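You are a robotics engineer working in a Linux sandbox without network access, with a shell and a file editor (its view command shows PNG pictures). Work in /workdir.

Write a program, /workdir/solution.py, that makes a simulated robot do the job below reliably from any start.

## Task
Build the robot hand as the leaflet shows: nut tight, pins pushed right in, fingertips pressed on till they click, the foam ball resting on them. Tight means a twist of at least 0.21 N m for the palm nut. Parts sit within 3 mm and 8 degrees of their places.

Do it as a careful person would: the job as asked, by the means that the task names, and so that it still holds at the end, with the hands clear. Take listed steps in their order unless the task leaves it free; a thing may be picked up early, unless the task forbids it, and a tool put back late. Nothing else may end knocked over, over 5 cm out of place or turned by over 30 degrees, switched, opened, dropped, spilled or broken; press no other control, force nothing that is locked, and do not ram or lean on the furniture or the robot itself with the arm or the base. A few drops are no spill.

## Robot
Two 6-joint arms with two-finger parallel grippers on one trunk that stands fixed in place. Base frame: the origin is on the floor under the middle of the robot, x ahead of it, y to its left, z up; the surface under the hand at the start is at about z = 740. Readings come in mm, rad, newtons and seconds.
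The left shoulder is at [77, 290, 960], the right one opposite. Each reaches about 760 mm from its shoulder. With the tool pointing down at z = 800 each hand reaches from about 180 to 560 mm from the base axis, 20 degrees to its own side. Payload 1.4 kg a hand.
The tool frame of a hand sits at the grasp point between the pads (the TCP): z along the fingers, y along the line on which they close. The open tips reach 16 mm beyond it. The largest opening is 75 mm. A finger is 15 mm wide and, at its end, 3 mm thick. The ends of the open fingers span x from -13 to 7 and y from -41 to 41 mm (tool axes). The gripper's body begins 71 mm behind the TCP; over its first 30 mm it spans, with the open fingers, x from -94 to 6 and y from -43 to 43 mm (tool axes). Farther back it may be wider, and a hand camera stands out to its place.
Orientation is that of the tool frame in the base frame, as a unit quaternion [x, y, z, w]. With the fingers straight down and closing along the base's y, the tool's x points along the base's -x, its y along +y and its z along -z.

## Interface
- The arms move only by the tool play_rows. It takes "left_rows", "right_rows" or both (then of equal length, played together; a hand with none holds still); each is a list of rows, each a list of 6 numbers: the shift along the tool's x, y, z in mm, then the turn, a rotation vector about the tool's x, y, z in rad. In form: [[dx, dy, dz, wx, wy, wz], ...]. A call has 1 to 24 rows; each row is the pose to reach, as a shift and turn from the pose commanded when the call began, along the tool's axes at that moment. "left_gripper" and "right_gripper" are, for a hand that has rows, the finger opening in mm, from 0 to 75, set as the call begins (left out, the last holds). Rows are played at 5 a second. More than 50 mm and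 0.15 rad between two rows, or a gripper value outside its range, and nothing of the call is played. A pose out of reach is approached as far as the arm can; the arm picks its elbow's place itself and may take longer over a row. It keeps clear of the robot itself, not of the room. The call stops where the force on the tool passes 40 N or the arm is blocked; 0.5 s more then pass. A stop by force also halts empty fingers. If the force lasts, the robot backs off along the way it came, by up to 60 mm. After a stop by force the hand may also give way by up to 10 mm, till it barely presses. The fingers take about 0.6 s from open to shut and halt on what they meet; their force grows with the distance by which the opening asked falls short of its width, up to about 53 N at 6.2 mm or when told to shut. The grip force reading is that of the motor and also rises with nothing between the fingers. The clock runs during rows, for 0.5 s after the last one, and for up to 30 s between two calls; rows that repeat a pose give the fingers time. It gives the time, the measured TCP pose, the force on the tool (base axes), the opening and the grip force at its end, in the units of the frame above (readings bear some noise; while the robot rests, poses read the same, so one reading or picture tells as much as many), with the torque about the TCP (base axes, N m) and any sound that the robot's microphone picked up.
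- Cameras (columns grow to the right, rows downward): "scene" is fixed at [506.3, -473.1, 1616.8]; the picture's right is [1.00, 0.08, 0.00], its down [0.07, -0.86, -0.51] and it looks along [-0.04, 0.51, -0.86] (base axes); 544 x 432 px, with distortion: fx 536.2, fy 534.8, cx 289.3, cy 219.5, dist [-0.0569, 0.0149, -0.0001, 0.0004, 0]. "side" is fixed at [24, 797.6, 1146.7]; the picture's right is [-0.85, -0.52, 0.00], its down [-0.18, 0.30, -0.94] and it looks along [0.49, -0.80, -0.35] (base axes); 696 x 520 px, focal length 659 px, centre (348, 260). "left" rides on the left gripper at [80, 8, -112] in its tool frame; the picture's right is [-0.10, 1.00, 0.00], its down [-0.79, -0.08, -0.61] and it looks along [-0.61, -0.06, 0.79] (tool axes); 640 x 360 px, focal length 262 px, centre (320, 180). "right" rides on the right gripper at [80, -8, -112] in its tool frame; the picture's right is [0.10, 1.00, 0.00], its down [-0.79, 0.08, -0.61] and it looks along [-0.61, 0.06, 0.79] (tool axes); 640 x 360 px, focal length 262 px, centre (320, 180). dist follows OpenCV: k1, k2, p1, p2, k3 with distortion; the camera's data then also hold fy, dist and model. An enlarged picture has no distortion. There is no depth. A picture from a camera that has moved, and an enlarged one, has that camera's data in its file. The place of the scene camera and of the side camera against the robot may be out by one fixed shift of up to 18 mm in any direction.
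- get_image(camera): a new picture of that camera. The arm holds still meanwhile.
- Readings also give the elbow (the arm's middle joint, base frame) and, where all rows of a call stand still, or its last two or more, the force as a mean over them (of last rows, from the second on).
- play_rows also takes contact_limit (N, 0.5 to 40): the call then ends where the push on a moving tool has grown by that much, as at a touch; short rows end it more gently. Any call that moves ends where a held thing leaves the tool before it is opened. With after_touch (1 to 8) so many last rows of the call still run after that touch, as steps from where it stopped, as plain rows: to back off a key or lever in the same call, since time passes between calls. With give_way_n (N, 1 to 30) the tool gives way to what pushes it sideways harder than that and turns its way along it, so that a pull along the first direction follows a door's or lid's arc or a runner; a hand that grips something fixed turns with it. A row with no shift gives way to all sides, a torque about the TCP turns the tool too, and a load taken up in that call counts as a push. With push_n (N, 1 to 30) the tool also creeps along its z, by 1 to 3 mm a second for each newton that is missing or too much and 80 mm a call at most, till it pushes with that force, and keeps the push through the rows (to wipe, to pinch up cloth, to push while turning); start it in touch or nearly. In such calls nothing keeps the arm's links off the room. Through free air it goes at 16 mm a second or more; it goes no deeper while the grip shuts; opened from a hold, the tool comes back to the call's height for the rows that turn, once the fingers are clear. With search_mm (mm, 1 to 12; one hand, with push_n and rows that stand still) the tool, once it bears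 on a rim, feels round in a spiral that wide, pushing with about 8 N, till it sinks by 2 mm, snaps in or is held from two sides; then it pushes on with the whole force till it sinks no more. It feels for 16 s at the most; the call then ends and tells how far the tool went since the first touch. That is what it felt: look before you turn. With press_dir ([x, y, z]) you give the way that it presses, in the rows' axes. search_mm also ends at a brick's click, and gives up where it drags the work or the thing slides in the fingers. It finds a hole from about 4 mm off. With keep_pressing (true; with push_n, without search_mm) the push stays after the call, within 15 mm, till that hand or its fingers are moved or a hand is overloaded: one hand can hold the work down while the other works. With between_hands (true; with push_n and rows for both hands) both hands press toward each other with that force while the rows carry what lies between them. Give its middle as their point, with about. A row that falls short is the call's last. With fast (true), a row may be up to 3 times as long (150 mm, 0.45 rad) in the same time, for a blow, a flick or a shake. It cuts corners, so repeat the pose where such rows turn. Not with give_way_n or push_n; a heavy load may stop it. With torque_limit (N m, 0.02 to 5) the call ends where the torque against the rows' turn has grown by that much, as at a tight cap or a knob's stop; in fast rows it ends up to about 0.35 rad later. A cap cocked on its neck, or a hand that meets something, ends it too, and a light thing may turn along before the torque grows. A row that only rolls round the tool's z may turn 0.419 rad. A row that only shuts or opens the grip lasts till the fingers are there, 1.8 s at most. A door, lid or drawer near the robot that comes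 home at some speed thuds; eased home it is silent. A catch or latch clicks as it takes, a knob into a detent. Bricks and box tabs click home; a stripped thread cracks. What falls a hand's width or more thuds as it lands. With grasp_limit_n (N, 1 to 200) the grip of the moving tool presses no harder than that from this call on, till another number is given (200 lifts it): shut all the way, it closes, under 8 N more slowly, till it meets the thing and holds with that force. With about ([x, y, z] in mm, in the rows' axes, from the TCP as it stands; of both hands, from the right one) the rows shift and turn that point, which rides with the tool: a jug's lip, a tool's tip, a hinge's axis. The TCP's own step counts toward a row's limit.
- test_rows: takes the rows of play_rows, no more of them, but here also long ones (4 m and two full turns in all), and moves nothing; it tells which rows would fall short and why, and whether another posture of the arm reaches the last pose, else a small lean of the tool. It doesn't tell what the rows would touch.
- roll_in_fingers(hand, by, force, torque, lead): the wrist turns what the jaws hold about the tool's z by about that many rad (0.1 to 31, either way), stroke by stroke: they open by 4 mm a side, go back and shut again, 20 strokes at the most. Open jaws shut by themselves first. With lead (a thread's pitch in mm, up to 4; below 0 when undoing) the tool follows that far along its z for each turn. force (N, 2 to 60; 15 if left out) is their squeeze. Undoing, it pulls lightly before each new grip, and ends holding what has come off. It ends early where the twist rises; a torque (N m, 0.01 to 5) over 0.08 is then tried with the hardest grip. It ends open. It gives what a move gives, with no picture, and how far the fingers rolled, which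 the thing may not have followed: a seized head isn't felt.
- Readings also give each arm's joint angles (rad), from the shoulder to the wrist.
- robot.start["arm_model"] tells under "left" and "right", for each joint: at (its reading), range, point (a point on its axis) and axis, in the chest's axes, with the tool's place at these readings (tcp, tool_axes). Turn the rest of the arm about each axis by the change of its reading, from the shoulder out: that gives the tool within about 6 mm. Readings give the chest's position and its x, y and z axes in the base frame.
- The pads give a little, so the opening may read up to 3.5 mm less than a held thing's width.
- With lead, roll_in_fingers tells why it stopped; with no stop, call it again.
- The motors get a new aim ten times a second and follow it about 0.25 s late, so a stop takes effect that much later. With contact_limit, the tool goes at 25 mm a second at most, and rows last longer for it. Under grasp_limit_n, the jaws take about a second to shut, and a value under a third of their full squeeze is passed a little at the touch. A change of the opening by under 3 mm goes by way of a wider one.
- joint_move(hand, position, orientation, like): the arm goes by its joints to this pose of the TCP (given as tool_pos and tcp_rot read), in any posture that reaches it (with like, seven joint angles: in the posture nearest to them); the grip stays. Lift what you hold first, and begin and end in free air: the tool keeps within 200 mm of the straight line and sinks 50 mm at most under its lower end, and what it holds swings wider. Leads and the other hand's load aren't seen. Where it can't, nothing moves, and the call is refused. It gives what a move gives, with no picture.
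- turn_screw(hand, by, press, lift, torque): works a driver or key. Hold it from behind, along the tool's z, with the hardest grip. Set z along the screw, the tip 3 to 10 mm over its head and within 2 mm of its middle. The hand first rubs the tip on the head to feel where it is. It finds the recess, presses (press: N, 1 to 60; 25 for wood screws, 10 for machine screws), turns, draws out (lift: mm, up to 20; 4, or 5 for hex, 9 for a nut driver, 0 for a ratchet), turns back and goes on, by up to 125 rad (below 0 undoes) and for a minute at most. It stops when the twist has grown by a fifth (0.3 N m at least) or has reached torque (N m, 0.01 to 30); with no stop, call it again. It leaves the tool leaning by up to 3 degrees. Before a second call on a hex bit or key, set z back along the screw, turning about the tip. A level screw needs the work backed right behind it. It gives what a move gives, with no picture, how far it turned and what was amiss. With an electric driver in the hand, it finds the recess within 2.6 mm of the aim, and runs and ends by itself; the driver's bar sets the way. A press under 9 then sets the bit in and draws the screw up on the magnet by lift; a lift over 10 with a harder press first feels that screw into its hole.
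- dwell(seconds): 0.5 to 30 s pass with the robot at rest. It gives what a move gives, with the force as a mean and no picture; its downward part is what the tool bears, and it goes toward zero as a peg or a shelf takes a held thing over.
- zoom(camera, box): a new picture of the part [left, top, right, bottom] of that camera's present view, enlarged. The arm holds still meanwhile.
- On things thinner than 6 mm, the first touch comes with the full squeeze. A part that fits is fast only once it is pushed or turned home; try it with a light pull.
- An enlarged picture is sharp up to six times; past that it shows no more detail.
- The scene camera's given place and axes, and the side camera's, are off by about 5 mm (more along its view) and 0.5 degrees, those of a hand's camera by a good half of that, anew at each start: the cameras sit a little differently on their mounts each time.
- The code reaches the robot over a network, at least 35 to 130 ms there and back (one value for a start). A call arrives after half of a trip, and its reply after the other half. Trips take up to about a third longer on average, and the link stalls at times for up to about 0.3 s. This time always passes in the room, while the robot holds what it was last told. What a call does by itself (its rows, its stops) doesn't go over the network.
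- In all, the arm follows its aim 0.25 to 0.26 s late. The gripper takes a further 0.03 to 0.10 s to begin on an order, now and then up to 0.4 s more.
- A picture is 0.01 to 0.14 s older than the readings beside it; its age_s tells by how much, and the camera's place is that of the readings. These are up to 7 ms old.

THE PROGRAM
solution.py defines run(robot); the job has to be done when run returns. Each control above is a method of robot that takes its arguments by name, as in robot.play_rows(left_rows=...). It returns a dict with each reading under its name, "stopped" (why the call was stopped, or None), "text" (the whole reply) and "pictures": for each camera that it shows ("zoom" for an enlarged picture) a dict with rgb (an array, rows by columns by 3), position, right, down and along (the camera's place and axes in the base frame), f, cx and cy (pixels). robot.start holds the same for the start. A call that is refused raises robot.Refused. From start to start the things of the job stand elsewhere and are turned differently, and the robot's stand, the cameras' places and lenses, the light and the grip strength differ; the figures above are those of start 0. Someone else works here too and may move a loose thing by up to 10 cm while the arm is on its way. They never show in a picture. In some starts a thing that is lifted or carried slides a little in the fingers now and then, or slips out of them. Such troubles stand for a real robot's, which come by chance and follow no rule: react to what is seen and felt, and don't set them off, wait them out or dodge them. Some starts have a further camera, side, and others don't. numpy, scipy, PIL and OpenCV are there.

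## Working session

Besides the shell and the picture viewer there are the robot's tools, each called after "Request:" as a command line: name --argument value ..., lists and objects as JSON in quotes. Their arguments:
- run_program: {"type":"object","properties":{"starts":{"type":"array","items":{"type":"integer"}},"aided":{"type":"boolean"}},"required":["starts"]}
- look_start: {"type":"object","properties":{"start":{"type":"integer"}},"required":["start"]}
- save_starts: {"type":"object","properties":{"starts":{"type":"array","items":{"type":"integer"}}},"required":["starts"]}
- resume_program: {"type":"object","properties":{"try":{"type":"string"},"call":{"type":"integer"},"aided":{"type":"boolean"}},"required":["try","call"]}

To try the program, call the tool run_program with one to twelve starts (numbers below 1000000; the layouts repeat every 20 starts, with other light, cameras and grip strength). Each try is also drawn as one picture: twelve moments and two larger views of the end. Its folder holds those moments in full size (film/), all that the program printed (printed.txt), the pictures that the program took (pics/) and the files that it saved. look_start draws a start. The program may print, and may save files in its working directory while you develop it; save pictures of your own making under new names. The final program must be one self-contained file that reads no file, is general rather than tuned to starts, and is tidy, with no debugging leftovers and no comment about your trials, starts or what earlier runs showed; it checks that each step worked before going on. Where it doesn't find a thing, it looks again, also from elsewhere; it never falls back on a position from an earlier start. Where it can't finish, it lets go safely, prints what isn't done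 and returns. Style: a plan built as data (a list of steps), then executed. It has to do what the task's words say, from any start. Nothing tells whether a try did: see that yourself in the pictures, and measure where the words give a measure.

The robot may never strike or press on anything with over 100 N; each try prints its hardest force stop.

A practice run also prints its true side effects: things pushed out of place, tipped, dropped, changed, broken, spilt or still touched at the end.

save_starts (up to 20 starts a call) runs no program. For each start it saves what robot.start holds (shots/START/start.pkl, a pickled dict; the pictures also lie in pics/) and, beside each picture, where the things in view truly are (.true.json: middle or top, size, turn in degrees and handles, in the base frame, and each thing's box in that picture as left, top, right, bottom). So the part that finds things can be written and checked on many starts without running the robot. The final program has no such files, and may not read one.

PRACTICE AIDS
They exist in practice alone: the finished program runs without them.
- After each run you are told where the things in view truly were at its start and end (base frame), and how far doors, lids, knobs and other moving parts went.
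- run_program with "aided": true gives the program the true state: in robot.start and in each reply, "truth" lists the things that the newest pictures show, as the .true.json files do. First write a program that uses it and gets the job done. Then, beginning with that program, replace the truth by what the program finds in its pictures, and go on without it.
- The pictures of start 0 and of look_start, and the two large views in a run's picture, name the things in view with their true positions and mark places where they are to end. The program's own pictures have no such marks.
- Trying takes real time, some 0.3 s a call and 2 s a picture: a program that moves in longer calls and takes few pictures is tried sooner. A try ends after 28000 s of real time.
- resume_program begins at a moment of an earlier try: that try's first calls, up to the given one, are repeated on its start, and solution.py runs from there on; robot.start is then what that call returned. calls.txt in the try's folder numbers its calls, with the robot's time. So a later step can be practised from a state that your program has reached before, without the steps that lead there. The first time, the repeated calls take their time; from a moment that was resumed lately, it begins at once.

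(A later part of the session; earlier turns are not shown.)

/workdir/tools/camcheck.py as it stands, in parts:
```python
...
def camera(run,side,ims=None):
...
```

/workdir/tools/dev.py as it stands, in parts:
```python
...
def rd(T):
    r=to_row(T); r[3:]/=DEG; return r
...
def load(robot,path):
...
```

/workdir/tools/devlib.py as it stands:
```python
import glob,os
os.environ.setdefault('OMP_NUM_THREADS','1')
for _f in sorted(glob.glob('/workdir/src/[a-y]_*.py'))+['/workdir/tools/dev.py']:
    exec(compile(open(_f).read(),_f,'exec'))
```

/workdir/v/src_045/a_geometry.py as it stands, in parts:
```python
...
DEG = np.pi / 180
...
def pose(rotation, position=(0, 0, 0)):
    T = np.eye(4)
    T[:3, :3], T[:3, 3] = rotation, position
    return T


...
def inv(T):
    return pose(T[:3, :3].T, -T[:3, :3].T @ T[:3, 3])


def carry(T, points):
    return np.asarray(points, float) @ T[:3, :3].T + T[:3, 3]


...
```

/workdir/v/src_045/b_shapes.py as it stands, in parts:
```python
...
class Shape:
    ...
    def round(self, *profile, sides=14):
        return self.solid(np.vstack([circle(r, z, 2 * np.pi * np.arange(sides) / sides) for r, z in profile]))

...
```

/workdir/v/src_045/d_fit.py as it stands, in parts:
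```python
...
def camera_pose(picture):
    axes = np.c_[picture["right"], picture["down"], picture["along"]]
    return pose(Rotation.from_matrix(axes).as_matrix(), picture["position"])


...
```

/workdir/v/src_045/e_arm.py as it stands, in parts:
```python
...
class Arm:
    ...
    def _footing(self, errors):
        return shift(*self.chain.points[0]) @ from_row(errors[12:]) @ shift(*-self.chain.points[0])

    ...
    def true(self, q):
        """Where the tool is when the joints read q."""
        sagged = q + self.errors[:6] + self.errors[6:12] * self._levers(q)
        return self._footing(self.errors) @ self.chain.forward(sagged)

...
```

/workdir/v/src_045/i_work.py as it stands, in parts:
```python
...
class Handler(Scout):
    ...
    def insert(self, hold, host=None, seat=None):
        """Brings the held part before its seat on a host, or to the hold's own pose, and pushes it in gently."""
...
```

```bash
cd /workdir; sed -n 40,140p tools/dev.py | cut -c1-220
```

```text
    d=carry(f.T,part.kind.middle)-carry(prior.T,part.kind.middle)
    dlog(f'  fit {FITS[0]} c{arm.robot.n} t={arm.reply["clock"]:.0f} {arm.side[0]} {part.kind.name}{"*" if part is arm.held else ""}{"+%d"%(len(parts)-1) if len(parts)>1 else ""} s={f.score:.2f} n={f.length:.0f} d={d} r=
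    return f
Bench.measure=measure
import copyreg
KINDS_BY_NAME={k.name:k for k in (BASE,MOTOR,PLATE,NUT,FINGER,PIN,TIP,BALL)}
def _kind(n): return KINDS_BY_NAME[n]
copyreg.pickle(Kind,lambda k:(_kind,(k.name,)))
def _none(): return None
class Counting:
    def __init__(s,robot,n=0): s.r=robot; s.n=n; s.start=robot.start; s.Refused=robot.Refused; s.truth=None; s.pics=0; s.log=open('replies.txt','w',buffering=1); s.rec=open('replies.pkl','wb',buffering=0); pickle.dump(ro
    def __reduce__(s): return (_none,())
    def __getattr__(s,name):
        f=getattr(s.r,name)
        def call(**k):
            s.n+=1; r=f(**k); s.truth=r.get('truth',s.truth); s.pics+=bool(r.get('pictures'))
            extra={a:b for a,b in r.items() if not a.startswith(('left_','right_','chest')) and a not in('stopped','text','clock','pictures','truth','taken') and 'stop' not in a and 'joints allow' not in a and 'of its ow
            if extra or r.get('stopped'): dlog('   call',s.n,name,r.get('stopped'),extra)
            print(f'#{s.n} {name}',r['text'],file=s.log)
            pickle.dump((name,k,{**r,'pictures':{c:{**p,'rgb':cv2.imencode('.png',np.uint8(p['rgb']))[1]} for c,p in r.get('pictures',{}).items()}}),s.rec)
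            if r.get('clock',0)>LIMIT[0]: print('TIME LIMIT'); raise Enough
            return r
        return call
LIMIT=[2600]
def save(w,tag):
    pickle.dump((w,w.robot.n,w.robot.start),open(f'state_{w.robot.n}.pkl','wb')); dlog('=== saved',tag,w.robot.n)
def load(robot,path):
    w,n,start=pickle.load(open('/workdir/runs/'+path,'rb')); w.robot=Counting(robot,n); w.robot.start=start
    for a in w.arms: a.robot=w.robot
    for arm, other in permutations(w.arms):
        if not hasattr(arm,'neighbour'):
            links = other.chain.links(other.joints(folded(other, PARKED)))
            joints = [carry(links[j], other.chain.points[j]) for j in (1, 2, 3)]
            arm.neighbour = balls(np.linspace(joints[:2], joints[1:], 7).reshape(-1, 3), 56)
    if not hasattr(w.bench,'area'): w.bench.area=np.ones(GRID.shape[:2],bool)
    plan=w.plan=make_plan(); w.todo=plan[[s.text for s in plan].index(w.todo[0].text):]
    return w
def _logged(cls,name,text):
    f=getattr(cls,name)
    def g(self,*a,**k):
        r=f(self,*a,**k); dlog(' ',name,text(self,r,*a)); return r
    setattr(cls,name,g)
def _hold(h): return f'{h.arm.side[0]} lean {-np.arcsin((h.T@h.grasp.tool)[2,0])/DEG:.0f} open {h.opening:.0f} cost {h.cost:.2f}'
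_logged(Handler,'pick',lambda s,r,p,h:f'{p.kind.name} {_hold(h)} w={h.arm.width} at {h.T[:2,3]}')
_logged(Handler,'put_down',lambda s,r,h:f'{_hold(h)} at {h.T[:2,3]} yaw {heading(h.T[:3,0])/DEG:.0f}')
_logged(Handler,'insert',lambda s,r,h,*a:f'{_hold(h)} load={h.arm.load[:3]} F={h.arm.reply[h.arm.side+"_wrist_force"]}')
_logged(Handler,'press',lambda s,r,a,tool,out,aim,least:f'c{a.robot.n} aim {aim} {r} at {(a.T-tool)[:3,3]@out:.1f} side={np.cross(out,np.cross((a.T-tool)[:3,3],out))} push {np.linalg.norm(a.load):.1f} F={a.reply[a.side+"
_logged(Scout,'inspect',lambda s,r,a,p,h:f'{p.kind.name} {r:.2f}')
_route=route
def route(arm,goal,shape,cloud,*a):
    p=_route(arm,goal,shape,cloud,*a); rm=[room(arm,shape,arm.true(q),cloud) for q in p]
    if min(rm)<min(8,rm[0]-2,rm[-1]-2): dlog('   tight route',np.round(rm).astype(int).tolist())
    return p
class Enough(BaseException): pass
def dev_run(robot,state=None,until=None,first=None):
    import traceback
    w=load(robot,state) if state else Builder(Counting(robot),make_plan())
    t0=time.process_time()
    class Todo(list):
        def __reduce__(s): return (list,(list(s),))
        def __getitem__(s,i):
            r=list.__getitem__(s,i)
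            if isinstance(i,slice):
                w.todo=Todo(r); save(w,f'after {list.__getitem__(s,0).text} t={max(a.reply["clock"] for a in w.arms):.0f} cpu={time.process_time()-t0:.0f}')
                if until and until in list.__getitem__(s,0).text: raise Enough
                return w.todo
            return r
    w.todo=Todo(w.todo); rec=Builder.recover
    def recover(self,sb): dlog('!!! setback',sb,' < '.join(f.name for f in traceback.extract_tb(sb.__traceback__)[::-1])); return rec(self,sb)
    Builder.recover=recover
    try:
        if first: first(w)
        sb=w.work()
    except Enough: return
    if w.todo:
        print('FAILED at',w.todo[0].text)
        for action in (w.recover,w.withdraw):
            with suppress(Setback,robot.Refused): action(sb)
    else: print('built')
def simulate_drops(plan):
    """plan: {kind name: (nth sweep with it in the jaws, share of the way)}"""
    sweep=Arm.sweep; count={}
    def dropping(self,path):
        if self.held:
            k=self.held.kind.name; count[k]=count.get(k,0)+1
            if k in plan and count[k]==plan[k][0]:
                cut=int(len(path)*plan[k][1]); dlog('### simulated drop',k,cut,len(path))
                if cut: sweep(self,path[:cut])
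                dlog('### at',(self.T@self.grip.T)[:3,3])
                self.goal=self.true(path[cut:cut+3][-1]); self.play([q+self.strain(q,self.load) for q in path[cut:cut+3]],self.width+8); self.set_jaws(0)
                raise Setback(f'simulated drop')
        sweep(self,path)
    Arm.sweep=dropping
_settle=Arm.settle
def settle(self,T,within=1.0,*a):
    n=self.robot.n; _settle(self,T,within,*a); dlog(f'    settle {self.side[0]} within {within} calls {self.robot.n-n} gap {gap(self.T,T)[0]:.1f} lead {np.round(self.lead*1000).astype(int)}')
Arm.settle=settle
```

```bash
cd /workdir; cat src/d_fit.py
```

```text
# ---------------------------------------------------------------- fitting models to pictures

TINTS = ((GREEN, 0, 0), (LIGHT, 0.2, 0.11), (BLUE, -0.03, 0.42), (RED, 0.8, 0.07), (ORANGE, 0.78, -0.35),
         (ORANGE, 0.85, -0.6), (BRASS, 0.25, -0.4), (BRASS, 0.42, -0.55), (WOOD, 0.45, -0.1))


class View:
    """A picture without distortion and the pose of its camera (x right, y down, z ahead)."""

    def __init__(self, picture, T=None):
        rgb = np.ascontiguousarray(picture["rgb"], np.uint8)
        self.f, self.centre = picture["f"], np.array([picture["cx"], picture["cy"]]) - 0.5
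        if picture.get("dist") is not None:
            lens = np.array([[self.f, 0, self.centre[0]], [0, self.f, self.centre[1]], [0, 0, 1]])
            given = lens.copy()
            given[1, 1] = picture.get("fy", self.f)
            rgb = cv2.undistort(rgb, given, np.asarray(picture["dist"], float), None, lens)
        self.rgb, self.size = rgb, np.array(rgb.shape[1::-1])
        self.T = camera_pose(picture) if T is None else T
        logs = cv2.GaussianBlur(np.sqrt(rgb.astype(np.float32) + 8), (0, 0), 0.7)
        self.tones = logs @ np.float32([[0.33, 0.9, -0.4], [0.33, -0.9, -0.4], [0.33, 0, 0.8]])
        self.heed = np.ones(rgb.shape[:2], np.float32)

    @cached_property
    def colours(self):
        """The name of each pixel's colour, with the table's green as the measure of the light."""
        logs = np.log(cv2.GaussianBlur(self.rgb.astype(np.float32), (0, 0), 1) + 6)
        shades = logs @ np.float32([[1, 0, 0.33], [-1, -1, 0.33], [0, 1, 0.33]])
        greenness = -(shades[..., 0] + shades[..., 1]) * (shades[..., 0] - shades[..., 1] < 0.5)
        shades -= np.median(shades[greenness >= np.percentile(greenness, 93) - 0.13], axis=0)
        nearest = np.argmin([((shades[..., :2] - np.float32(t[1:])) ** 2).sum(2) for t in TINTS], axis=0)
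        names = np.uint8([t[0] for t in TINTS])[nearest]
        return np.where((names == LIGHT) & (shades[..., 2] < -0.3), np.uint8(DARK), names)

    def crop(self, centre, radius):
        """The part of the view round a point."""
        half = 1.3 * radius * self.scale(centre)
        middle = np.clip(self.project(centre), 0, self.size)
        low, high = np.int32(np.clip([middle - half, middle + half], 0, self.size))
        part = copy(self)
        for layer in ("rgb", "tones", "heed", "colours"):
            setattr(part, layer, getattr(self, layer)[low[1]:high[1], low[0]:high[0]])
        part.centre, part.size = self.centre - low, high - low
        return part

    def only(self, mask):
        """The view with no heed for edges that do not border on a mask."""
        view = copy(self)
        view.heed = cv2.dilate(np.float32(mask), np.ones((7, 7)))
        return view

    def project(self, points):
        local = carry(inv(self.T), points)
        return self.centre + self.f * local[..., :2] / np.maximum(local[..., 2:], 1)

    def holds(self, pixels, border=2):
        return ((pixels > border) & (pixels < self.size - 1 - border)).all(-1)

    def scale(self, point):
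        """Pixels to the millimetre at a point."""
        return self.f / max(carry(inv(self.T), point)[2], 1)

    def on_level(self, pixels, z):
        """Where the rays of these pixels meet a level plane."""
        flat = (np.asarray(pixels, float) - self.centre) / self.f
        rays = flat @ self.T[:3, :2].T + self.T[:3, 2]
        return self.T[:3, 3] + rays * (z - self.T[2, 3]) / np.minimum(rays[..., 2:], -1e-3)


def camera_pose(picture):
    axes = np.c_[picture["right"], picture["down"], picture["along"]]
    return pose(Rotation.from_matrix(axes).as_matrix(), picture["position"])


def mosaic(robot, camera, count):
    """A camera's whole picture, count times as fine, pieced together from enlarged ones."""
    whole = robot.start["pictures"][camera]
    height, width = whole["rgb"].shape[:2]
    lens = {key: count * whole[key] for key in ("f", "cx", "cy")}
    rgb = np.zeros((count * height, count * width, 3), np.uint8)
    size = np.array([width, height]) * 1.06 / count
    for cell in np.ndindex(count, count):
        corner = ((width, height) - size) * cell / (count - 1)
        tile = robot.zoom(camera=camera, box=[int(v) for v in (*corner, *(corner + size))])["pictures"]["zoom"]
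        k = lens["f"] / tile["f"]
        u, v = (lens[key] - 0.5 - k * (tile[key] - 0.5) for key in ("cx", "cy"))
        cv2.warpAffine(np.uint8(tile["rgb"]), np.array([[k, 0, u], [0, k, v]]), rgb.shape[1::-1], rgb,
                       borderMode=cv2.BORDER_TRANSPARENT)
    return {**tile, **lens, "rgb": rgb}


def sample(image, pixels):
    return cv2.remap(image, np.float32(pixels), None, cv2.INTER_LINEAR, borderMode=cv2.BORDER_REPLICATE)


class Trace:
    """The edges of a shape that a view should show, and the steps of colour found across them."""

    def __init__(self, view, shape, T, screens=(), most=420):
        eye = view.T[:3, 3]
        own_eye = carry(inv(T), eye)
        points, tangents, curves = shape.outline(own_eye)
        keep = np.flatnonzero(view.holds(view.project(carry(T, points))))
        stride = max(len(keep) / (1.7 * most), 1.5 / view.scale(T[:3, 3]), 1)
        keep = keep[(np.arange(int(len(keep) / stride)) * stride).astype(int)]
        for screen in screens:
            keep = keep[~screen.hides(carry(T, points[keep]), eye, 0.3)]
        keep = keep[~shape.hides(points[keep], own_eye)]
        self.view, self.stride, self.points, self.curves = view, stride, points[keep], curves[keep]
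        self.pixels = view.project(carry(T, self.points))
        along = unit(view.project(carry(T, self.points + 0.1 * tangents[keep])) - self.pixels)
        self.normals = along[:, ::-1] * (1, -1)
        self.steps = self.strengths = None

    def seek(self, reach):
        """Finds the few strongest steps of colour within reach (pixels) across each edge point."""
        offsets = np.arange(-int(reach) - 2, int(reach) + 3)
        lines = self.pixels[:, None] + offsets[:, None] * self.normals[:, None]
        along = self.normals[:, None, ::-1] * (1.3, -1.3)
        tones = sum(sample(self.view.tones, lines + k * along) for k in (-1, 0, 1)) / 3
        slope = np.linalg.norm(tones[:, 2:] - tones[:, :-2], axis=2)
        before, here, after = slope[:, :-2], slope[:, 1:-1], slope[:, 2:]
        peaks = np.where((here > before) & (here >= after), here, 0) * sample(self.view.heed, lines[:, 2:-2])
        places = offsets[2:-2] + 0.5 * (after - before) / np.maximum(2 * here - before - after, 1e-6)
        best = np.argsort(-peaks, axis=1)[:, :4]
        peaks = np.take_along_axis(peaks, best, 1)
        self.steps = np.where(peaks > 0, np.take_along_axis(places, best, 1), 0)
        self.strengths = peaks ** 2 / (peaks ** 2 + 0.5 ** 2) * np.sqrt(peaks / np.maximum(peaks[:, :1], 1e-6))

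    def misses(self, T, blur):
        """How far each edge point lies from its likeliest step (pixels), and the trust in that."""
        moved = ((self.view.project(carry(T, self.points)) - self.pixels) * self.normals).sum(1)
        apart = self.steps - moved[:, None]
        trust = self.strengths * np.exp(-0.5 * (apart / blur) ** 2)
        sharp = trust ** 2 + 1e-30
        return (apart * sharp).sum(1) / sharp.sum(1), trust.max(1)

    def agreement(self, T):
        """The share of the edges that is found, all directions counting alike, and their length as seen (mm)."""
        scale = self.view.scale(T[:3, 3])
        apart = cdist(self.pixels, self.pixels) / (self.stride * scale)
        lengths = 1.77 * self.stride / np.exp(-apart ** 2).sum(1)
        spans = self.normals.T @ (self.normals * lengths[:, None]) + 5 * np.eye(2)
        weights = (self.normals @ np.linalg.inv(spans) * self.normals).sum(1) * lengths
        return np.average(self.misses(T, max(1.0, 0.3 * scale))[1], weights=weights), lengths.sum()

    def slopes(self, T):
        """How the edge points move across their edges with a shift and turn along the shape's axes."""
        M = inv(self.view.T) @ T
        local = carry(M, self.points)
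        across = np.c_[self.normals, -(self.normals * local[:, :2]).sum(1) / local[:, 2]]
        across = (across * self.view.f / local[:, 2:]) @ M[:3, :3]
        return np.c_[across, np.cross(self.points, across)]

    def equations(self, T, blur):
        """Normal equations for the pose. Each curve may lie a little off as a whole, as chamfers do."""
        miss, trust = self.misses(T, blur)
        rows = np.c_[self.slopes(T), miss]
        weights = trust / (0.6 * blur) ** 2
        system = rows.T @ (rows * weights[:, None])
        member = (self.curves == np.unique(self.curves)[:, None]) * weights
        sums, bias = member @ rows, 0.1 * self.view.scale(T[:3, 3]) + 0.1
        system -= sums.T @ (sums / (member.sum(1) + bias ** -2)[:, None])
        return system[:6, :6], system[:6, 6]


@dataclass
class Fit:
    T: np.ndarray
    doubt: np.ndarray
    score: float = 0.0
    length: float = 0.0

    @property
    def merit(self):
        return (self.score - 0.25) * np.sqrt(self.length)


def doubt(T, frame, shifts, turns):
    """The covariance of a pose that is known within these mm and degrees along a frame's axes."""
    M = inv(T) @ frame
    R = M[:3, :3]
    spans = np.block([[R, np.cross(M[:3, 3], R.T).T], [np.zeros((3, 3)), R]])
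    spans = spans * np.r_[np.ones(3) * shifts, np.ones(3) * turns * DEG]
    return spans @ spans.T


def refine(view, shape, prior, screens=(), start=None, reach=2.5):
    """Draws a pose on to the edges in a view, from up to reach mm away."""
    T, weight = prior.T if start is None else start, np.linalg.inv(prior.doubt)
    for share in (1, 0.45, 0.2):
        trace = Trace(view, shape, T, screens)
        if len(trace.points) < 9:
            return Fit(prior.T, prior.doubt)
        span = max(3.0, share * reach * view.scale(T[:3, 3]))
        trace.seek(1.3 * span)
        for narrowing in (0.7, 0.6, 0.5, 0.4, 0.33):
            system, pull = trace.equations(T, narrowing * span)
            T = T @ from_row(np.linalg.solve(weight + system, pull + weight @ to_row(inv(T) @ prior.T)))
    return Fit(T, np.linalg.inv(weight + system), *trace.agreement(T))


def slide(view, shape, guesses, screens=(), reach=20.0, grain=1.0, level=False):
    """Slides each guessed pose across the picture to where its edges match best; the best comes first."""
    middle = shape.points().mean(0)
    centre = carry(guesses[0], middle)
    shrink = min(1.0, 1 / (grain * view.scale(centre)))
    span = max(2, round(reach * view.scale(centre) * shrink))
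    tones = cv2.resize(view.tones, None, fx=shrink, fy=shrink, interpolation=cv2.INTER_AREA)
    dx, dy = (cv2.Sobel(tones, cv2.CV_32F, *order, scale=0.25) for order in ((1, 0), (0, 1)))
    xx, xy, yy = ((a * b) @ np.ones(3, np.float32) for a, b in ((dx, dx), (dx, dy), (dy, dy)))
    maps, heed = [], cv2.resize(view.heed, xx.shape[::-1], interpolation=cv2.INTER_AREA)
    for angle in np.arange(8) * np.pi / 8:
        c, s = float(np.cos(angle)), float(np.sin(angle))
        share = (c * c * xx + 2 * c * s * xy + s * s * yy) / (xx + yy + 0.6)
        maps.append(np.pad(cv2.GaussianBlur(heed * share * share, (0, 0), 0.6), span + 1, constant_values=0.1))
    found = []
    for T in guesses:
        trace = Trace(view, shape, T, screens, most=220)
        if len(trace.points) < 12:
            continue
        bins = np.round(heading(trace.normals.T) * 8 / np.pi).astype(int) % 8
        cells = np.round((trace.pixels + 0.5) * shrink - 0.5).astype(int)
        votes = sum(maps[b][v + 1:v + 2 * span + 2, u + 1:u + 2 * span + 2] for b, (u, v) in zip(bins, cells))
        v, u = np.unravel_index(votes.argmax(), votes.shape)
        move, here = np.array([u - span, v - span]) / shrink, carry(T, middle)
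        there = (view.on_level(view.project(here) + move, here[2]) if level
                 else here + view.T[:3, :2] @ move / view.scale(here))
        found.append((votes.max() / len(bins), shift(*(there - here)) @ T))
    return [T for _, T in sorted(found, key=lambda pair: -pair[0])]
```

```bash
cd /workdir; mkdir -p /tmp/w && cd /tmp/w && cat > cams.py <<'E'
exec(open('/workdir/tools/devlib.py').read())
import re
rows=[]
for d in sorted(glob.glob('/workdir/runs/04[35]_*'))+sorted(glob.glob('/workdir/runs/03[04]_*')):
    ss=sorted(glob.glob(d+'/state_*.pkl'),key=lambda s:int(re.findall(r'state_(\d+)',s)[0]))
    if not ss: continue
    w,n,start=pickle.load(open(ss[-1],'rb'))
    for a in w.arms:
        read=pose(Rotation.from_quat(start[f"{a.side}_tcp_rot"]).as_matrix(), start[f"{a.side}_tool_pos"])
        nom=pose((inv(read)@camera_pose(a.lens))[:3,:3],a.stalk)
        tip=np.array([0,0,15.])
        print(d[-12:],a.side[0],rd(a.camera@inv(nom)),'tipshift',carry(a.camera@inv(nom),tip)-tip,'f',round(a.lens['f'],1),'zero',a.errors[:6]/DEG)
E
python cams.py
```

```text
Traceback (most recent call last):
  File "/tmp/w/cams.py", line 7, in <module>
    w,n,start=pickle.load(open(ss[-1],'rb'))
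              ~~~~~~~~~~~^^^^^^^^^^^^^^^^^^^
ModuleNotFoundError: No module named 'devlib'
```

```bash
cd /tmp/w; cat /workdir/tools/stub.py; sed -i "1s/.*/import sys; sys.path.insert(0,'\/workdir\/tools')\nfrom devlib import */" cams.py; python cams.py
```

```text
import sys; sys.path.insert(0,'/workdir/tools')
from devlib import *
def run(robot): dev_run(robot)
043_start140 l [-1.  -2.7 -0.5 -0.1 -0.4  0.1] tipshift [-1.2 -2.7 -0.5] f 261.7 zero [ 0.1  0.1  0.5  5.2 -0.1 -0.3]
043_start140 r [-1.  -2.1 -3.9  0.1 -0.2  0.1] tipshift [-1.1 -2.1 -3.9] f 261.7 zero [-0.  -0.6  0.3 -0.7 -0.2 -2.8]
043_start141 l [ 0.6 -0.7  2.1 -0.1  0.  -0.2] tipshift [ 0.6 -0.7  2.1] f 261.7 zero [-1.1  0.5  0.2 -1.4 -2.1  0.7]
043_start141 r [ 1.8  1.7  3.4  0.3 -0.1 -0. ] tipshift [1.7 1.6 3.4] f 261.7 zero [ 0.6 -0.4  0.6 -0.6  0.6  2.4]
043_start142 l [-2.3  2.7 -2.   0.  -0.  -0.1] tipshift [-2.3  2.7 -2. ] f 261.7 zero [-0.4  0.   0.4 -0.6 -0.7  2.6]
043_start142 r [ 3.8 -0.6  0.4 -0.1 -0.  -0.1] tipshift [ 3.7 -0.6  0.4] f 261.7 zero [ 0.  -0.6  0.   2.2 -0.4 -3.1]
043_start143 l [-2.  -1.1 -2.6  0.  -0.1 -0.2] tipshift [-2.  -1.1 -2.6] f 261.7 zero [-0.3 -0.4  0.7 -3.8 -0.5  2. ]
043_start143 r [-3.3  3.3  1.2  0.2 -0.3 -0.6] tipshift [-3.4  3.2  1.2] f 261.7 zero [ 0.1  0.4  0.2  2.7 -0.8  0.7]
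043_start144 l [ 4.   0.1 -4.1 -0.4 -0.2 -0.1] tipshift [ 3.9  0.2 -4.1] f 261.7 zero [ 0.5 -0.5  0.1 -0.1  2.8 -6.5]
043_start144 r [-3.7  0.6  0.7  0.4 -0.2 -0.2] tipshift [-3.7  0.5  0.7] f 261.7 zero [ 0.8 -0.2  0.6  3.8  1.7  0.2]
043_start145 l [ 0.5 -2.2  2.4  0.  -0.4  0.4] tipshift [ 0.4 -2.2  2.4] f 261.7 zero [ 0.7 -0.5  0.8  2.4  1.5  0. ]
043_start145 r [-4.9  4.   0.1  0.2 -0.3 -0.3] tipshift [-5.   4.   0.1] f 261.7 zero [-0.4  0.5  0.3 -2.8 -0.9  1.7]
043_start146 l [-1.7 -2.9  0.8 -0.  -0.1  0.2] tipshift [-1.7 -2.9  0.8] f 261.7 zero [ 0.4  0.1  0.7 -0.4  0.5  0.7]
043_start146 r [ 1.1  2.3 -1.7  0.2 -0.   0. ] tipshift [ 1.1  2.2 -1.7] f 261.7 zero [-1.4 -0.7  0.2  0.8 -2.8 -1.1]
043_start147 l [-2.9 -1.6 -1.4 -0.2 -0.1 -0. ] tipshift [-2.9 -1.5 -1.4] f 261.7 zero [-0.6  0.2  0.5  2.2  0.3 -2.4]
043_start147 r [-0.  -2.9 -3.8  0.  -0.4  0.2] tipshift [-0.1 -2.9 -3.8] f 261.7 zero [ 0.5 -0.6  0.2  0.8  0.6 -4.7]
043_start148 l [-1.9  1.2  2.  -0.1 -0.3 -0.1] tipshift [-2.   1.2  2. ] f 261.7 zero [ 0.4 -0.6  0.2 -3.2  0.2 -0.8]
043_start148 r [-3.8  0.2  1.1  0.1 -0.1  0.2] tipshift [-3.8  0.2  1.1] f 261.7 zero [-1.3 -1.1  0.4  3.5 -1.1 -5.7]
043_start210 l [-5.7 -0.   2.7 -0.2 -0.   0.2] tipshift [-5.7  0.   2.7] f 261.7 zero [-0.3 -0.2  0.4 -2.6 -0.9 -1.7]
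043_start210 r [-1.9 -0.5  4.  -0.1 -0.2  0. ] tipshift [-1.9 -0.4  4. ] f 261.7 zero [-0.6 -0.3  0.8  0.  -1.4 -0.5]
045_start149 l [-1.3  0.2  1.9 -0.2 -0.3 -0.1] tipshift [-1.4  0.3  1.9] f 261.7 zero [-2.2 -0.4  0.   1.5 -3.8 -0.9]
045_start149 r [-1.5 -2.6  3.5 -0.1 -0.1  0. ] tipshift [-1.6 -2.6  3.5] f 261.7 zero [ 0.8 -0.9  0.6 -0.8 -0.3 -3.1]
045_start151 l [-0.1 -0.3 -1.9 -0.1 -0.  -0. ] tipshift [-0.1 -0.3 -1.9] f 261.7 zero [-0.9 -0.5  0.8  3.2 -0.5  0.8]
045_start151 r [-1.7  1.6 -4.4 -0.1 -0.3  0.4] tipshift [-1.8  1.6 -4.4] f 261.7 zero [-0.2 -0.1 -0.  -0.1 -1.7  0.5]
045_start152 l [-4.2  1.1  5.  -0.1 -0.3 -0.1] tipshift [-4.2  1.1  5. ] f 261.7 zero [-0.  -0.6  0.2  2.7  1.4  1.7]
045_start152 r [ 0.5 -0.8  3.6 -0.1  0.  -0.2] tipshift [ 0.5 -0.7  3.6] f 261.7 zero [ 0.6 -0.6 -0.1  2.3  0.9  0.6]
045_start153 l [-1.2 -0.1  0.8  0.  -0.2 -0.1] tipshift [-1.2 -0.1  0.8] f 261.7 zero [-0.6  0.1  0.6  1.   0.1 -0.9]
045_start153 r [1.5 0.  2.6 0.2 0.  0. ] tipshift [ 1.5 -0.   2.6] f 261.7 zero [ 1.7 -4.2  1.9 -0.9  0.5  3.2]
045_start154 l [-0.4  1.3  2.2 -0.2 -0.2 -0.1] tipshift [-0.4  1.4  2.2] f 261.7 zero [ 0.2 -0.5  0.6  0.1  1.6  0.1]
045_start154 r [-4.2  2.1  2.4 -0.1 -0.1 -0.1] tipshift [-4.2  2.2  2.4] f 261.7 zero [ 0.1 -0.7 -0.1  2.2 -1.1 -0.2]
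045_start155 l [-4.3 -0.7 -0.5 -0.1 -0.2  0. ] tipshift [-4.4 -0.7 -0.5] f 261.7 zero [-0.4  0.1  0.4 -1.  -1.4  1.4]
045_start155 r [-2.2  1.2 -0.5  0.1 -0.2 -0.1] tipshift [-2.2  1.1 -0.5] f 261.7 zero [ 0.1  0.   1.  -1.2  1.   1.6]
045_start156 l [ 2.7 -2.2 -0.8 -0.3  0.1  0.1] tipshift [ 2.8 -2.1 -0.8] f 261.7 zero [-0.5 -0.8  0.7  0.5 -0.8  1.4]
045_start156 r [ 2.5 -1.  -0.8  0.3 -0.2 -0.1] tipshift [ 2.5 -1.1 -0.8] f 261.7 zero [ 0.3  0.  -0.8  7.   0.3 -3.1]
045_start157 l [ 1.2  0.1 -1.  -0.3  0.1  0. ] tipshift [ 1.2  0.2 -1. ] f 261.7 zero [ 0.9 -0.7  0.5 -2.4  1.3 -4.1]
045_start157 r [ 3.4 -2.5 -4.6  0.1 -0.1  0.1] tipshift [ 3.4 -2.5 -4.6] f 261.7 zero [-0.2 -1.   0.8 -0.2  1.1  2.1]
045_start158 l [ 0.   1.9 -1.2 -0.1 -0.2 -0.1] tipshift [-0.   1.9 -1.2] f 261.7 zero [-0.9 -0.3 -0.  -1.5 -2.1 -0.5]
045_start158 r [-1.8 -0.  -0.7  0.1 -0.   0.1] tipshift [-1.8 -0.1 -0.7] f 261.7 zero [ 0.5 -0.6  0.6 -0.7  0.6 -0.5]
045_start161 l [ 0.3  0.6 -4.2 -0.2 -0.4 -0.2] tipshift [ 0.2  0.6 -4.2] f 261.7 zero [-0.5 -0.1  0.6 -1.4 -2.1  0.7]
045_start161 r [-2.1  2.3  1.1 -0.1 -0.2 -0.2] tipshift [-2.1  2.4  1.1] f 261.7 zero [ 0.  -0.3  0.6 -0.6  0.6  2.4]
030_start101 l [ 1.1 -1.2 -0.7  0.4  0.   0.2] tipshift [ 1.1 -1.3 -0.7] f 261.7 zero [-0.9 -0.3  0.6 -1.5 -2.   0.8]
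030_start101 r [ 1.8  1.  -0.  -0.1 -0.  -0.2] tipshift [ 1.8  1.  -0. ] f 261.7 zero [ 0.6 -0.3  0.3 -0.5  0.6  2.4]
/030_start60 l [-2.3  3.3 -1.9 -0.3 -0.2  0. ] tipshift [-2.4  3.4 -1.9] f 261.7 zero [-0.6  0.   0.5  5.2 -0.2 -0.3]
/030_start60 r [ 2.9 -2.1  3.8 -0.1 -0.2  0.4] tipshift [ 2.8 -2.1  3.8] f 261.7 zero [ 0.6 -0.3  0.3 -0.8 -0.1 -2.7]
/030_start64 l [ 2.2 -0.1 -0.5  0.1  0.   0.1] tipshift [ 2.2 -0.1 -0.5] f 261.7 zero [ 0.2 -0.3  0.1  0.   2.7 -6.7]
/030_start64 r [ 4.1 -0.5 -5.7 -0.2 -0.3 -0.1] tipshift [ 4.  -0.5 -5.7] f 261.7 zero [ 1.  -0.8  0.9  3.9  1.7  0.2]
/030_start68 l [ 0.2  1.2 -0.6 -0.3 -0.1 -0.1] tipshift [ 0.2  1.3 -0.6] f 261.7 zero [-0.3 -0.5  0.1 -3.2  0.2 -0.8]
/030_start68 r [ 3.6  0.1 -4.7  0.1 -0.2  0.1] tipshift [ 3.5  0.1 -4.7] f 261.7 zero [-0.7 -0.2  0.1  3.5 -1.1 -5.8]
/030_start69 l [-0.6 -0.5 -1.5  0.1 -0.2 -0.1] tipshift [-0.7 -0.5 -1.5] f 261.7 zero [-2.1 -0.3  0.1  1.4 -3.7 -0.8]
/030_start69 r [ 0.4 -1.3 -2.4  0.2 -0.2  0.2] tipshift [ 0.4 -1.4 -2.4] f 261.7 zero [ 0.8 -1.5  0.6 -0.8 -0.3 -3. ]
/030_start72 l [ 1.5  0.9  1.  -0.4 -0.  -0.2] tipshift [1.5 1.  1. ] f 261.7 zero [-0.5 -0.5  0.2  2.6  1.4  1.7]
/030_start72 r [ 1.6 -0.7 -0.8  0.4 -0.1  0. ] tipshift [ 1.6 -0.8 -0.8] f 261.7 zero [ 0.9 -0.5  0.3  2.1  0.9  0.5]
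/030_start73 l [-0.2  2.5  1.2  0.1 -0.2 -0.1] tipshift [-0.2  2.5  1.2] f 261.7 zero [ 0.1 -0.2  0.7  1.1  0.1 -0.9]
/030_start73 r [-1.3  0.1 -2.9  0.2 -0.3 -0.3] tipshift [-1.3  0.1 -2.9] f 261.7 zero [ 0.2 -0.3  0.7 -0.8  1.2  2.4]
/030_start77 l [ 0.6  0.6 -0.1 -0.  -0.2  0. ] tipshift [ 0.6  0.6 -0.1] f 261.7 zero [ 0.1 -0.7  0.5 -2.5  1.4 -4. ]
/030_start77 r [ 3.1  0.6 -6.5 -0.  -0.2  0.1] tipshift [ 3.   0.6 -6.5] f 261.7 zero [ 0.6 -0.9  0.8 -0.1  1.   2.1]
/030_start79 l [-4.4  3.1  4.8  0.1 -0.2 -0. ] tipshift [-4.4  3.1  4.8] f 261.7 zero [ 0.1 -0.8  0.8 -5.7  1.3 -0.9]
/030_start79 r [-3.2 -0.8  4.7 -0.  -0.1 -0. ] tipshift [-3.2 -0.8  4.7] f 261.7 zero [ 0.7  0.1  0.4  3.1  2.5 -0.3]
/030_start81 l [-2.   1.   2.2  0.1 -0.4 -0. ] tipshift [-2.1  1.   2.2] f 261.7 zero [-0.6 -0.2  0.6 -1.4 -2.2  0.8]
/030_start81 r [ 2.3  0.8 -3.2  0.1 -0.2 -0.1] tipshift [ 2.3  0.7 -3.2] f 261.7 zero [ 0.2 -0.3  0.3 -0.5  0.6  2.4]
034_start121 l [ 0.7  1.3  1.4 -0.1 -0.  -0.1] tipshift [0.7 1.3 1.4] f 261.7 zero [-1.5 -0.   0.5 -1.4 -2.1  0.7]
034_start121 r [-0.2 -0.6 -3.9  0.1 -0.2 -0.1] tipshift [-0.2 -0.7 -3.9] f 261.7 zero [ 1.1 -0.3  0.5 -0.6  0.5  2.5]
/034_start60 l [-2.3  3.3 -1.9 -0.3 -0.2  0. ] tipshift [-2.4  3.4 -1.9] f 261.7 zero [-0.5  0.5  0.5  5.3 -0.1 -0.4]
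/034_start60 r [ 2.9 -2.1  3.8 -0.1 -0.2  0.4] tipshift [ 2.8 -2.1  3.8] f 261.7 zero [ 0.5 -0.4  0.3 -0.8 -0.1 -2.7]
/034_start72 l [ 1.5  0.9  1.  -0.4 -0.  -0.2] tipshift [1.5 1.  1. ] f 261.7 zero [-0.1 -0.4  0.2  2.5  1.4  1.6]
/034_start72 r [ 1.6 -0.7 -0.8  0.4 -0.1  0. ] tipshift [ 1.6 -0.8 -0.8] f 261.7 zero [ 0.6 -0.6  0.2  2.2  0.9  0.5]
/034_start77 l [ 0.6  0.6 -0.1 -0.  -0.2  0. ] tipshift [ 0.6  0.6 -0.1] f 261.7 zero [ 0.1 -0.7  0.6 -2.5  1.3 -4. ]
/034_start77 r [ 3.1  0.6 -6.5 -0.  -0.2  0.1] tipshift [ 3.   0.6 -6.5] f 261.7 zero [ 0.6 -1.   0.8 -0.1  1.   2.1]
/034_start82 l [-2.9  0.5  2.  -0.  -0.1  0. ] tipshift [-2.9  0.6  2. ] f 261.7 zero [-0.7 -0.1  0.3 -0.5 -0.8  2.4]
/034_start82 r [ 0.3  0.8  0.4  0.  -0.2  0.1] tipshift [0.2 0.8 0.4] f 261.7 zero [ 0.2  0.4 -0.2  2.1 -0.4 -3.1]
/034_start83 l [-0.7  1.  -6.6 -0.  -0.4  0.1] tipshift [-0.8  1.  -6.6] f 261.7 zero [-0.7  1.1 -0.3 -3.9 -0.6  2.1]
/034_start83 r [ 0.1  3.6  0.3  0.1  0.  -0.2] tipshift [0.1 3.6 0.3] f 261.7 zero [ 0.5  0.   0.4  2.8 -0.8  0.7]
/034_start85 l [-0.5  1.3 -5.9  0.1 -0.2  0. ] tipshift [-0.5  1.2 -5.9] f 261.7 zero [ 1.  -0.3  0.5  2.5  1.6  0.1]
/034_start85 r [ 2.3  1.  -3.5  0.1 -0.2 -0.1] tipshift [ 2.3  1.  -3.5] f 261.7 zero [-0.6  0.   0.8 -3.  -1.   1.6]
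/034_start86 l [-0.6 -0.4  1.4 -0.   0.2 -0.2] tipshift [-0.6 -0.4  1.4] f 261.7 zero [-0.3  0.   0.8 -0.6  0.4  0.7]
/034_start86 r [-2.  -1.7  3.9  0.3 -0.1 -0.2] tipshift [-2.  -1.8  3.9] f 261.7 zero [-0.7 -0.4  0.1  1.  -3.  -1.2]
/034_start87 l [ 2.8 -1.3 -3.5 -0.5 -0.1  0.1] tipshift [ 2.8 -1.2 -3.5] f 261.7 zero [ 0.2  0.1  0.4  2.2  0.3 -2.3]
/034_start87 r [ 2.9  0.7  2.6  0.1  0.1 -0.4] tipshift [2.9 0.6 2.6] f 261.7 zero [-0.2 -1.1  0.7  1.   0.6 -4.8]
/034_start90 l [ 4.3  0.1 -2.4 -0.2  0.  -0.2] tipshift [ 4.3  0.2 -2.4] f 261.7 zero [-0.7 -0.5  0.2 -2.3 -0.9 -1.6]
/034_start90 r [ 3.5  0.3 -4.2  0.2 -0.3 -0.3] tipshift [ 3.4  0.3 -4.2] f 261.7 zero [-0.1 -0.7  1.  -0.  -1.4 -0.6]
```

```bash
cd /tmp/w; cat > c2.py <<'E'
import sys; sys.path.insert(0,'/workdir/tools')
from devlib import *
w,n,start=pickle.load(open('/workdir/runs/045_start153/state_848.pkl','rb'))
for a in w.arms:
    m=np.array(a.mounts); m[:,3:]/=DEG
    print(a.side,len(m),np.median(m,0))
    if a.side=='right': print(m)
    foot=a._footing(a.errors)
    print(a.errors[6:12]*1000,a.errors[12:15],a.errors[15:]/DEG)
    for s in (a.earlier,a.sightings):
        for q,l,back in s: print(rd(back@a.true(q)),q/DEG)
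        print()
E
python c2.py; sed -n 133,151p /workdir/runs/045_start153/dev.txt | cut -c1-140
```

```text
left 96 [ -0.1  -0.3  -0.3 -28.4 -31.4  91.8]
[ 0.  23.5 -1.4 52.  38.9  0. ] [ 2.5 -6.6 -2.9] [ 0.1 -1.2  0. ]
[ 0.  -0.6  0.3 -0.2 -0.1 -0.4] [23.7 43.6 49.2 78.7 89.9 -0.3]
[-1.  -0.1  0.1 -0.1  0.  -0.1] [ 27.3  44.8  49.3  80.5  89.6 -80.8]
[-0.   0.4  0.3 -0.   0.1 -0.1] [ 44.9  33.2  94.9  30.9 123.  -27.7]
[ 0.5  0.7 -0.3 -0.2  0.  -0.3] [ 24.1  13.3 122.8   2.7  89.4   0.4]
[ 0.1  0.6 -0.2  0.  -0.2 -0.4] [ 3.2 33.5 94.9 31.3 55.9 28.3]
[ 1.3 -0.   0.  -0.1  0.1 -0.1] [17.9 54.  45.1 79.3 89.1 79.6]
[ 0.2 -1.6 -0.2 -0.1 -0.2 -0.1] [23.5 46.  46.7 79.5 89.2  0.4]

[ 0.1 -0.3 -0.3  0.   0.1  0. ] [45.3 43.3 63.9 71.4 89.3  0.7]
[ 0.1  0.2 -0.4 -0.1 -0.2  0.1] [ 52.   33.2  81.4  64.5  88.9 -77.6]
[-0.4  0.5 -0.1  0.1 -0.1 -0.2] [ 20.4  20.7 114.   27.7  54.3  23.4]
[ 0.   0.2  0.1 -0.1  0.1  0.1] [38.3 33.1 80.8 64.7 88.7 78.1]
[ 0.  -0.5 -0.1 -0.1  0.1  0.1] [44.8 40.6 58.5 80.5 88.9  0. ]
[-0.1  0.  -0.1 -0.1  0.  -0.1] [44.7 37.7 58.8 82.7 88.8 -0.1]

right 53 [  0.8   0.6  -0.  -30.6 -27.8  81.2]
[[  0.9   0.6   0.  -30.5 -27.7  81.2]
 [  0.9   0.6   0.  -30.5 -27.7  81.2]
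 [  0.9   0.6   0.  -30.5 -27.7  81.2]
 [  0.7   0.7  -0.1 -30.6 -27.9  81.1]
 [  0.7   0.8  -0.2 -30.7 -27.8  81.2]
 [  0.9   0.9   0.2 -30.5 -27.8  81.1]
 [  1.1   0.9   0.1 -30.6 -27.7  81.2]
 [  0.8   0.9  -0.  -30.6 -27.7  81.2]
 [  0.8   0.6  -0.3 -30.6 -27.8  81.1]
 [  0.9   0.8   0.3 -30.6 -27.8  81.1]
 [  0.6   0.8   0.1 -30.6 -27.8  81.2]
 [  1.1   0.5  -0.  -30.5 -27.7  81.2]
 [  0.6   0.6  -0.1 -30.5 -27.8  81.1]
 [  1.    0.2  -0.1 -30.5 -27.6  81.2]
 [  0.6   0.4   0.  -30.7 -27.6  81.2]
 [  0.9   0.   -0.5 -30.7 -27.7  81.2]
 [  0.5   0.8   0.6 -30.5 -27.7  81.2]
 [  0.4   0.6   0.1 -30.5 -27.8  81.2]
 [  0.7   0.9   0.1 -30.6 -27.7  81.2]
 [  0.5   0.4   0.1 -30.6 -27.8  81.2]
 [  1.2   0.4  -0.3 -30.5 -27.8  81.2]
 [  0.7   0.9   0.3 -30.6 -27.8  81.1]
 [  0.4   0.8   0.1 -30.6 -27.7  81.2]
 [  0.7   0.5  -0.1 -30.5 -27.8  81.2]
 [  0.7   0.8  -0.2 -30.5 -27.8  81.1]
 [  0.8   0.7  -0.2 -30.6 -27.8  81.1]
 [  1.1   0.3  -0.  -30.6 -27.8  81.1]
 [  0.7   0.5  -0.1 -30.6 -27.9  81.2]
 [  0.7   0.5  -0.1 -30.6 -27.9  81.2]
 [  0.7   0.4   0.1 -30.5 -27.7  81.2]
 [  0.7   0.4   0.1 -30.5 -27.7  81.2]
 [  0.5   0.8  -0.2 -30.5 -27.8  81.2]
 [  1.    1.1  -0.  -30.7 -27.8  81.1]
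 [  0.8   0.5  -0.1 -30.6 -27.8  81. ]
 [  0.8   0.8  -0.  -30.5 -27.8  81.2]
 [  0.6   1.4  -0.1 -30.5 -27.7  81.1]
 [  0.9   0.8  -0.1 -30.6 -27.8  81.2]
 [  0.9   0.8  -0.1 -30.6 -27.8  81.2]
 [  0.8   0.5   0.2 -30.5 -27.7  81.2]
 [  0.8   0.5   0.2 -30.5 -27.7  81.2]
 [  1.    0.5  -0.  -30.6 -27.7  81.1]
 [  0.6   0.8  -0.1 -30.7 -27.8  81.1]
 [  0.9   1.    0.1 -30.5 -27.8  81.2]
 [  0.5   0.5  -0.4 -30.5 -27.8  81.2]
 [  0.5   0.3  -0.8 -30.5 -27.7  81.2]
 [  0.9   0.8  -0.1 -30.6 -27.7  81.2]
 [  1.1   0.6   0.2 -30.5 -27.7  81.2]
 [  1.    0.3  -0.1 -30.6 -27.7  81.2]
 [  1.    0.3  -0.1 -30.6 -27.7  81.2]
 [  0.8   0.2  -0.3 -30.6 -27.7  81.1]
 [  0.8   0.2  -0.3 -30.6 -27.7  81.1]
 [  0.7   0.6  -0.1 -30.6 -27.7  81.2]
 [  0.8   1.    0.3 -30.5 -27.8  81.1]]
[ 0.  76.5 44.3 89.8 67.1  0. ] [ 6.4 -8.9 -1.6] [-0.8 -1.1  0. ]
[-5.8  1.6 -0.3 -0.1  0.7 -0.4] [42.3 52.9 30.5 75.8 90.  -0.2]
[-2.8 -2.8 -0.8  0.3  0.6 -0.2] [39.1 49.6 41.1 70.8 87.6 79.9]
[-4.8 -2.4  1.9 -0.1 -0.4 -0.5] [ 57.1  64.2  41.3  54.  120.1 -36. ]
[-5.9  0.2  0.6  0.3 -0.  -0.3] [ 46.1  52.5  46.6  61.9  89.9 -83.1]
[-3.4  0.1  0.4 -0.1  0.3 -0.2] [41.4 44.6 49.6 63.5 88.2 -2.6]
[-2.7  0.2  0.3 -0.1  0.2 -0.3] [41.2 38.8 55.7 62.4 88.1 -2.7]

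[-2.4  0.5  0.2  0.3  0.2  0. ] [46.5 53.9 46.7 80.4 88.1 -2.6]
[-4.7 -5.   0.3 -0.2  0.3  0.2] [39.9 41.4 70.2 70.1 88.2 76.2]
[-1.6  2.6  1.1  0.1  0.  -0.3] [ 22.6  25.3 109.5  28.1  54.3  23.6]
[-6.   3.7  1.7  0.6  0.1 -0.2] [ 52.7  40.   70.7  70.1  87.8 -80.4]
[-1.1 -1.4  1.1  0.2 -0.   0.3] [46.4 41.1 57.2 79.7 88.1 -2.9]
[-1.1 -1.2  1.4  0.2 -0.1  0.2] [46.2 37.8 58.7 80.8 88.2 -2.6]

  fit 90 c285 t=465 r wrist base s=0.80 n=1257 d=[ 1.1  0.4 -2. ] r=[-0.1 -0.4 -0.6] z=-2.6 tilt=[-0.1  0.4]
  fit 91 c285 t=465 r wrist base s=0.80 n=1257 d=[ 0.  0. -0.] r=[-0.  0.  0.] z=-2.6 tilt=[-0.1  0.4]
  fit 92 c285 t=465 r wrist base s=0.80 n=1257 d=[ 0.  0. -0.] r=[ 0.  0. -0.] z=-2.6 tilt=[-0.1  0.4]
  fit 93 c288 t=470 r wrist base s=0.80 n=1297 d=[ 0.3 -1.2 -2.8] r=[2.  0.1 0.3] z=-1.4 tilt=[-0.  -0.3]
  fit 94 c288 t=470 r wrist base s=0.80 n=1296 d=[ 0. -0. -0.] r=[0. 0. 0.] z=-1.4 tilt=[ 0.  -0.3]
  fit 95 c288 t=470 r wrist base s=0.80 n=1296 d=[-0.  0.  0.] r=[-0.  0. -0.] z=-1.4 tilt=[ 0.  -0.3]
  fit 96 c291 t=474 r wrist base s=0.70 n=1252 d=[ 1.1  2.6 -3. ] r=[-1.3  1.   1. ] z=1.5 tilt=[-0.2  0.1]
  fit 97 c291 t=474 r wrist base s=0.70 n=1252 d=[ 0.  0. -0.] r=[-0.  0.  0.] z=1.5 tilt=[-0.2  0.1]
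  fit 98 c291 t=474 r wrist base s=0.70 n=1252 d=[-0. -0.  0.] r=[-0.  0. -0.] z=1.5 tilt=[-0.2  0.1]
  fit 99 c294 t=480 r wrist base s=0.74 n=1254 d=[-1.   1.4 -5.9] r=[-0.6 -2.2 -0.1] z=-3.3 tilt=[-0.5 -0.4]
  fit 100 c294 t=480 r wrist base s=0.74 n=1254 d=[ 0.  0. -0.] r=[ 0.  0. -0.] z=-3.3 tilt=[-0.5 -0.4]
  fit 101 c294 t=480 r wrist base s=0.74 n=1254 d=[ 0. -0.  0.] r=[-0.  0. -0.] z=-3.3 tilt=[-0.5 -0.4]
  fit 102 c297 t=485 r wrist base s=0.76 n=1269 d=[-0.4  0.9 -2.3] r=[ 0.   0.7 -0. ] z=-1.5 tilt=[-0.1  0.1]
  fit 103 c297 t=485 r wrist base s=0.76 n=1269 d=[ 0.  0. -0.] r=[ 0. -0. -0.] z=-1.5 tilt=[-0.1  0.1]
  fit 104 c297 t=485 r wrist base s=0.76 n=1269 d=[ 0.  0. -0.] r=[-0. -0.  0.] z=-1.5 tilt=[-0.1  0.1]
  fit 105 c300 t=488 r wrist base s=0.76 n=1271 d=[ 0.1 -0.3 -2.2] r=[-0.2  0.3 -0.1] z=-1.5 tilt=[-0.2  0.1]
  fit 106 c300 t=488 r wrist base s=0.76 n=1271 d=[-0.  0. -0.] r=[0. 0. 0.] z=-1.5 tilt=[-0.2  0.1]
  fit 107 c300 t=488 r wrist base s=0.76 n=1271 d=[0. 0. 0.] r=[-0.  0. -0.] z=-1.5 tilt=[-0.2  0.1]
=== saved after take the arms' bearings there t=488 cpu=101 300
```

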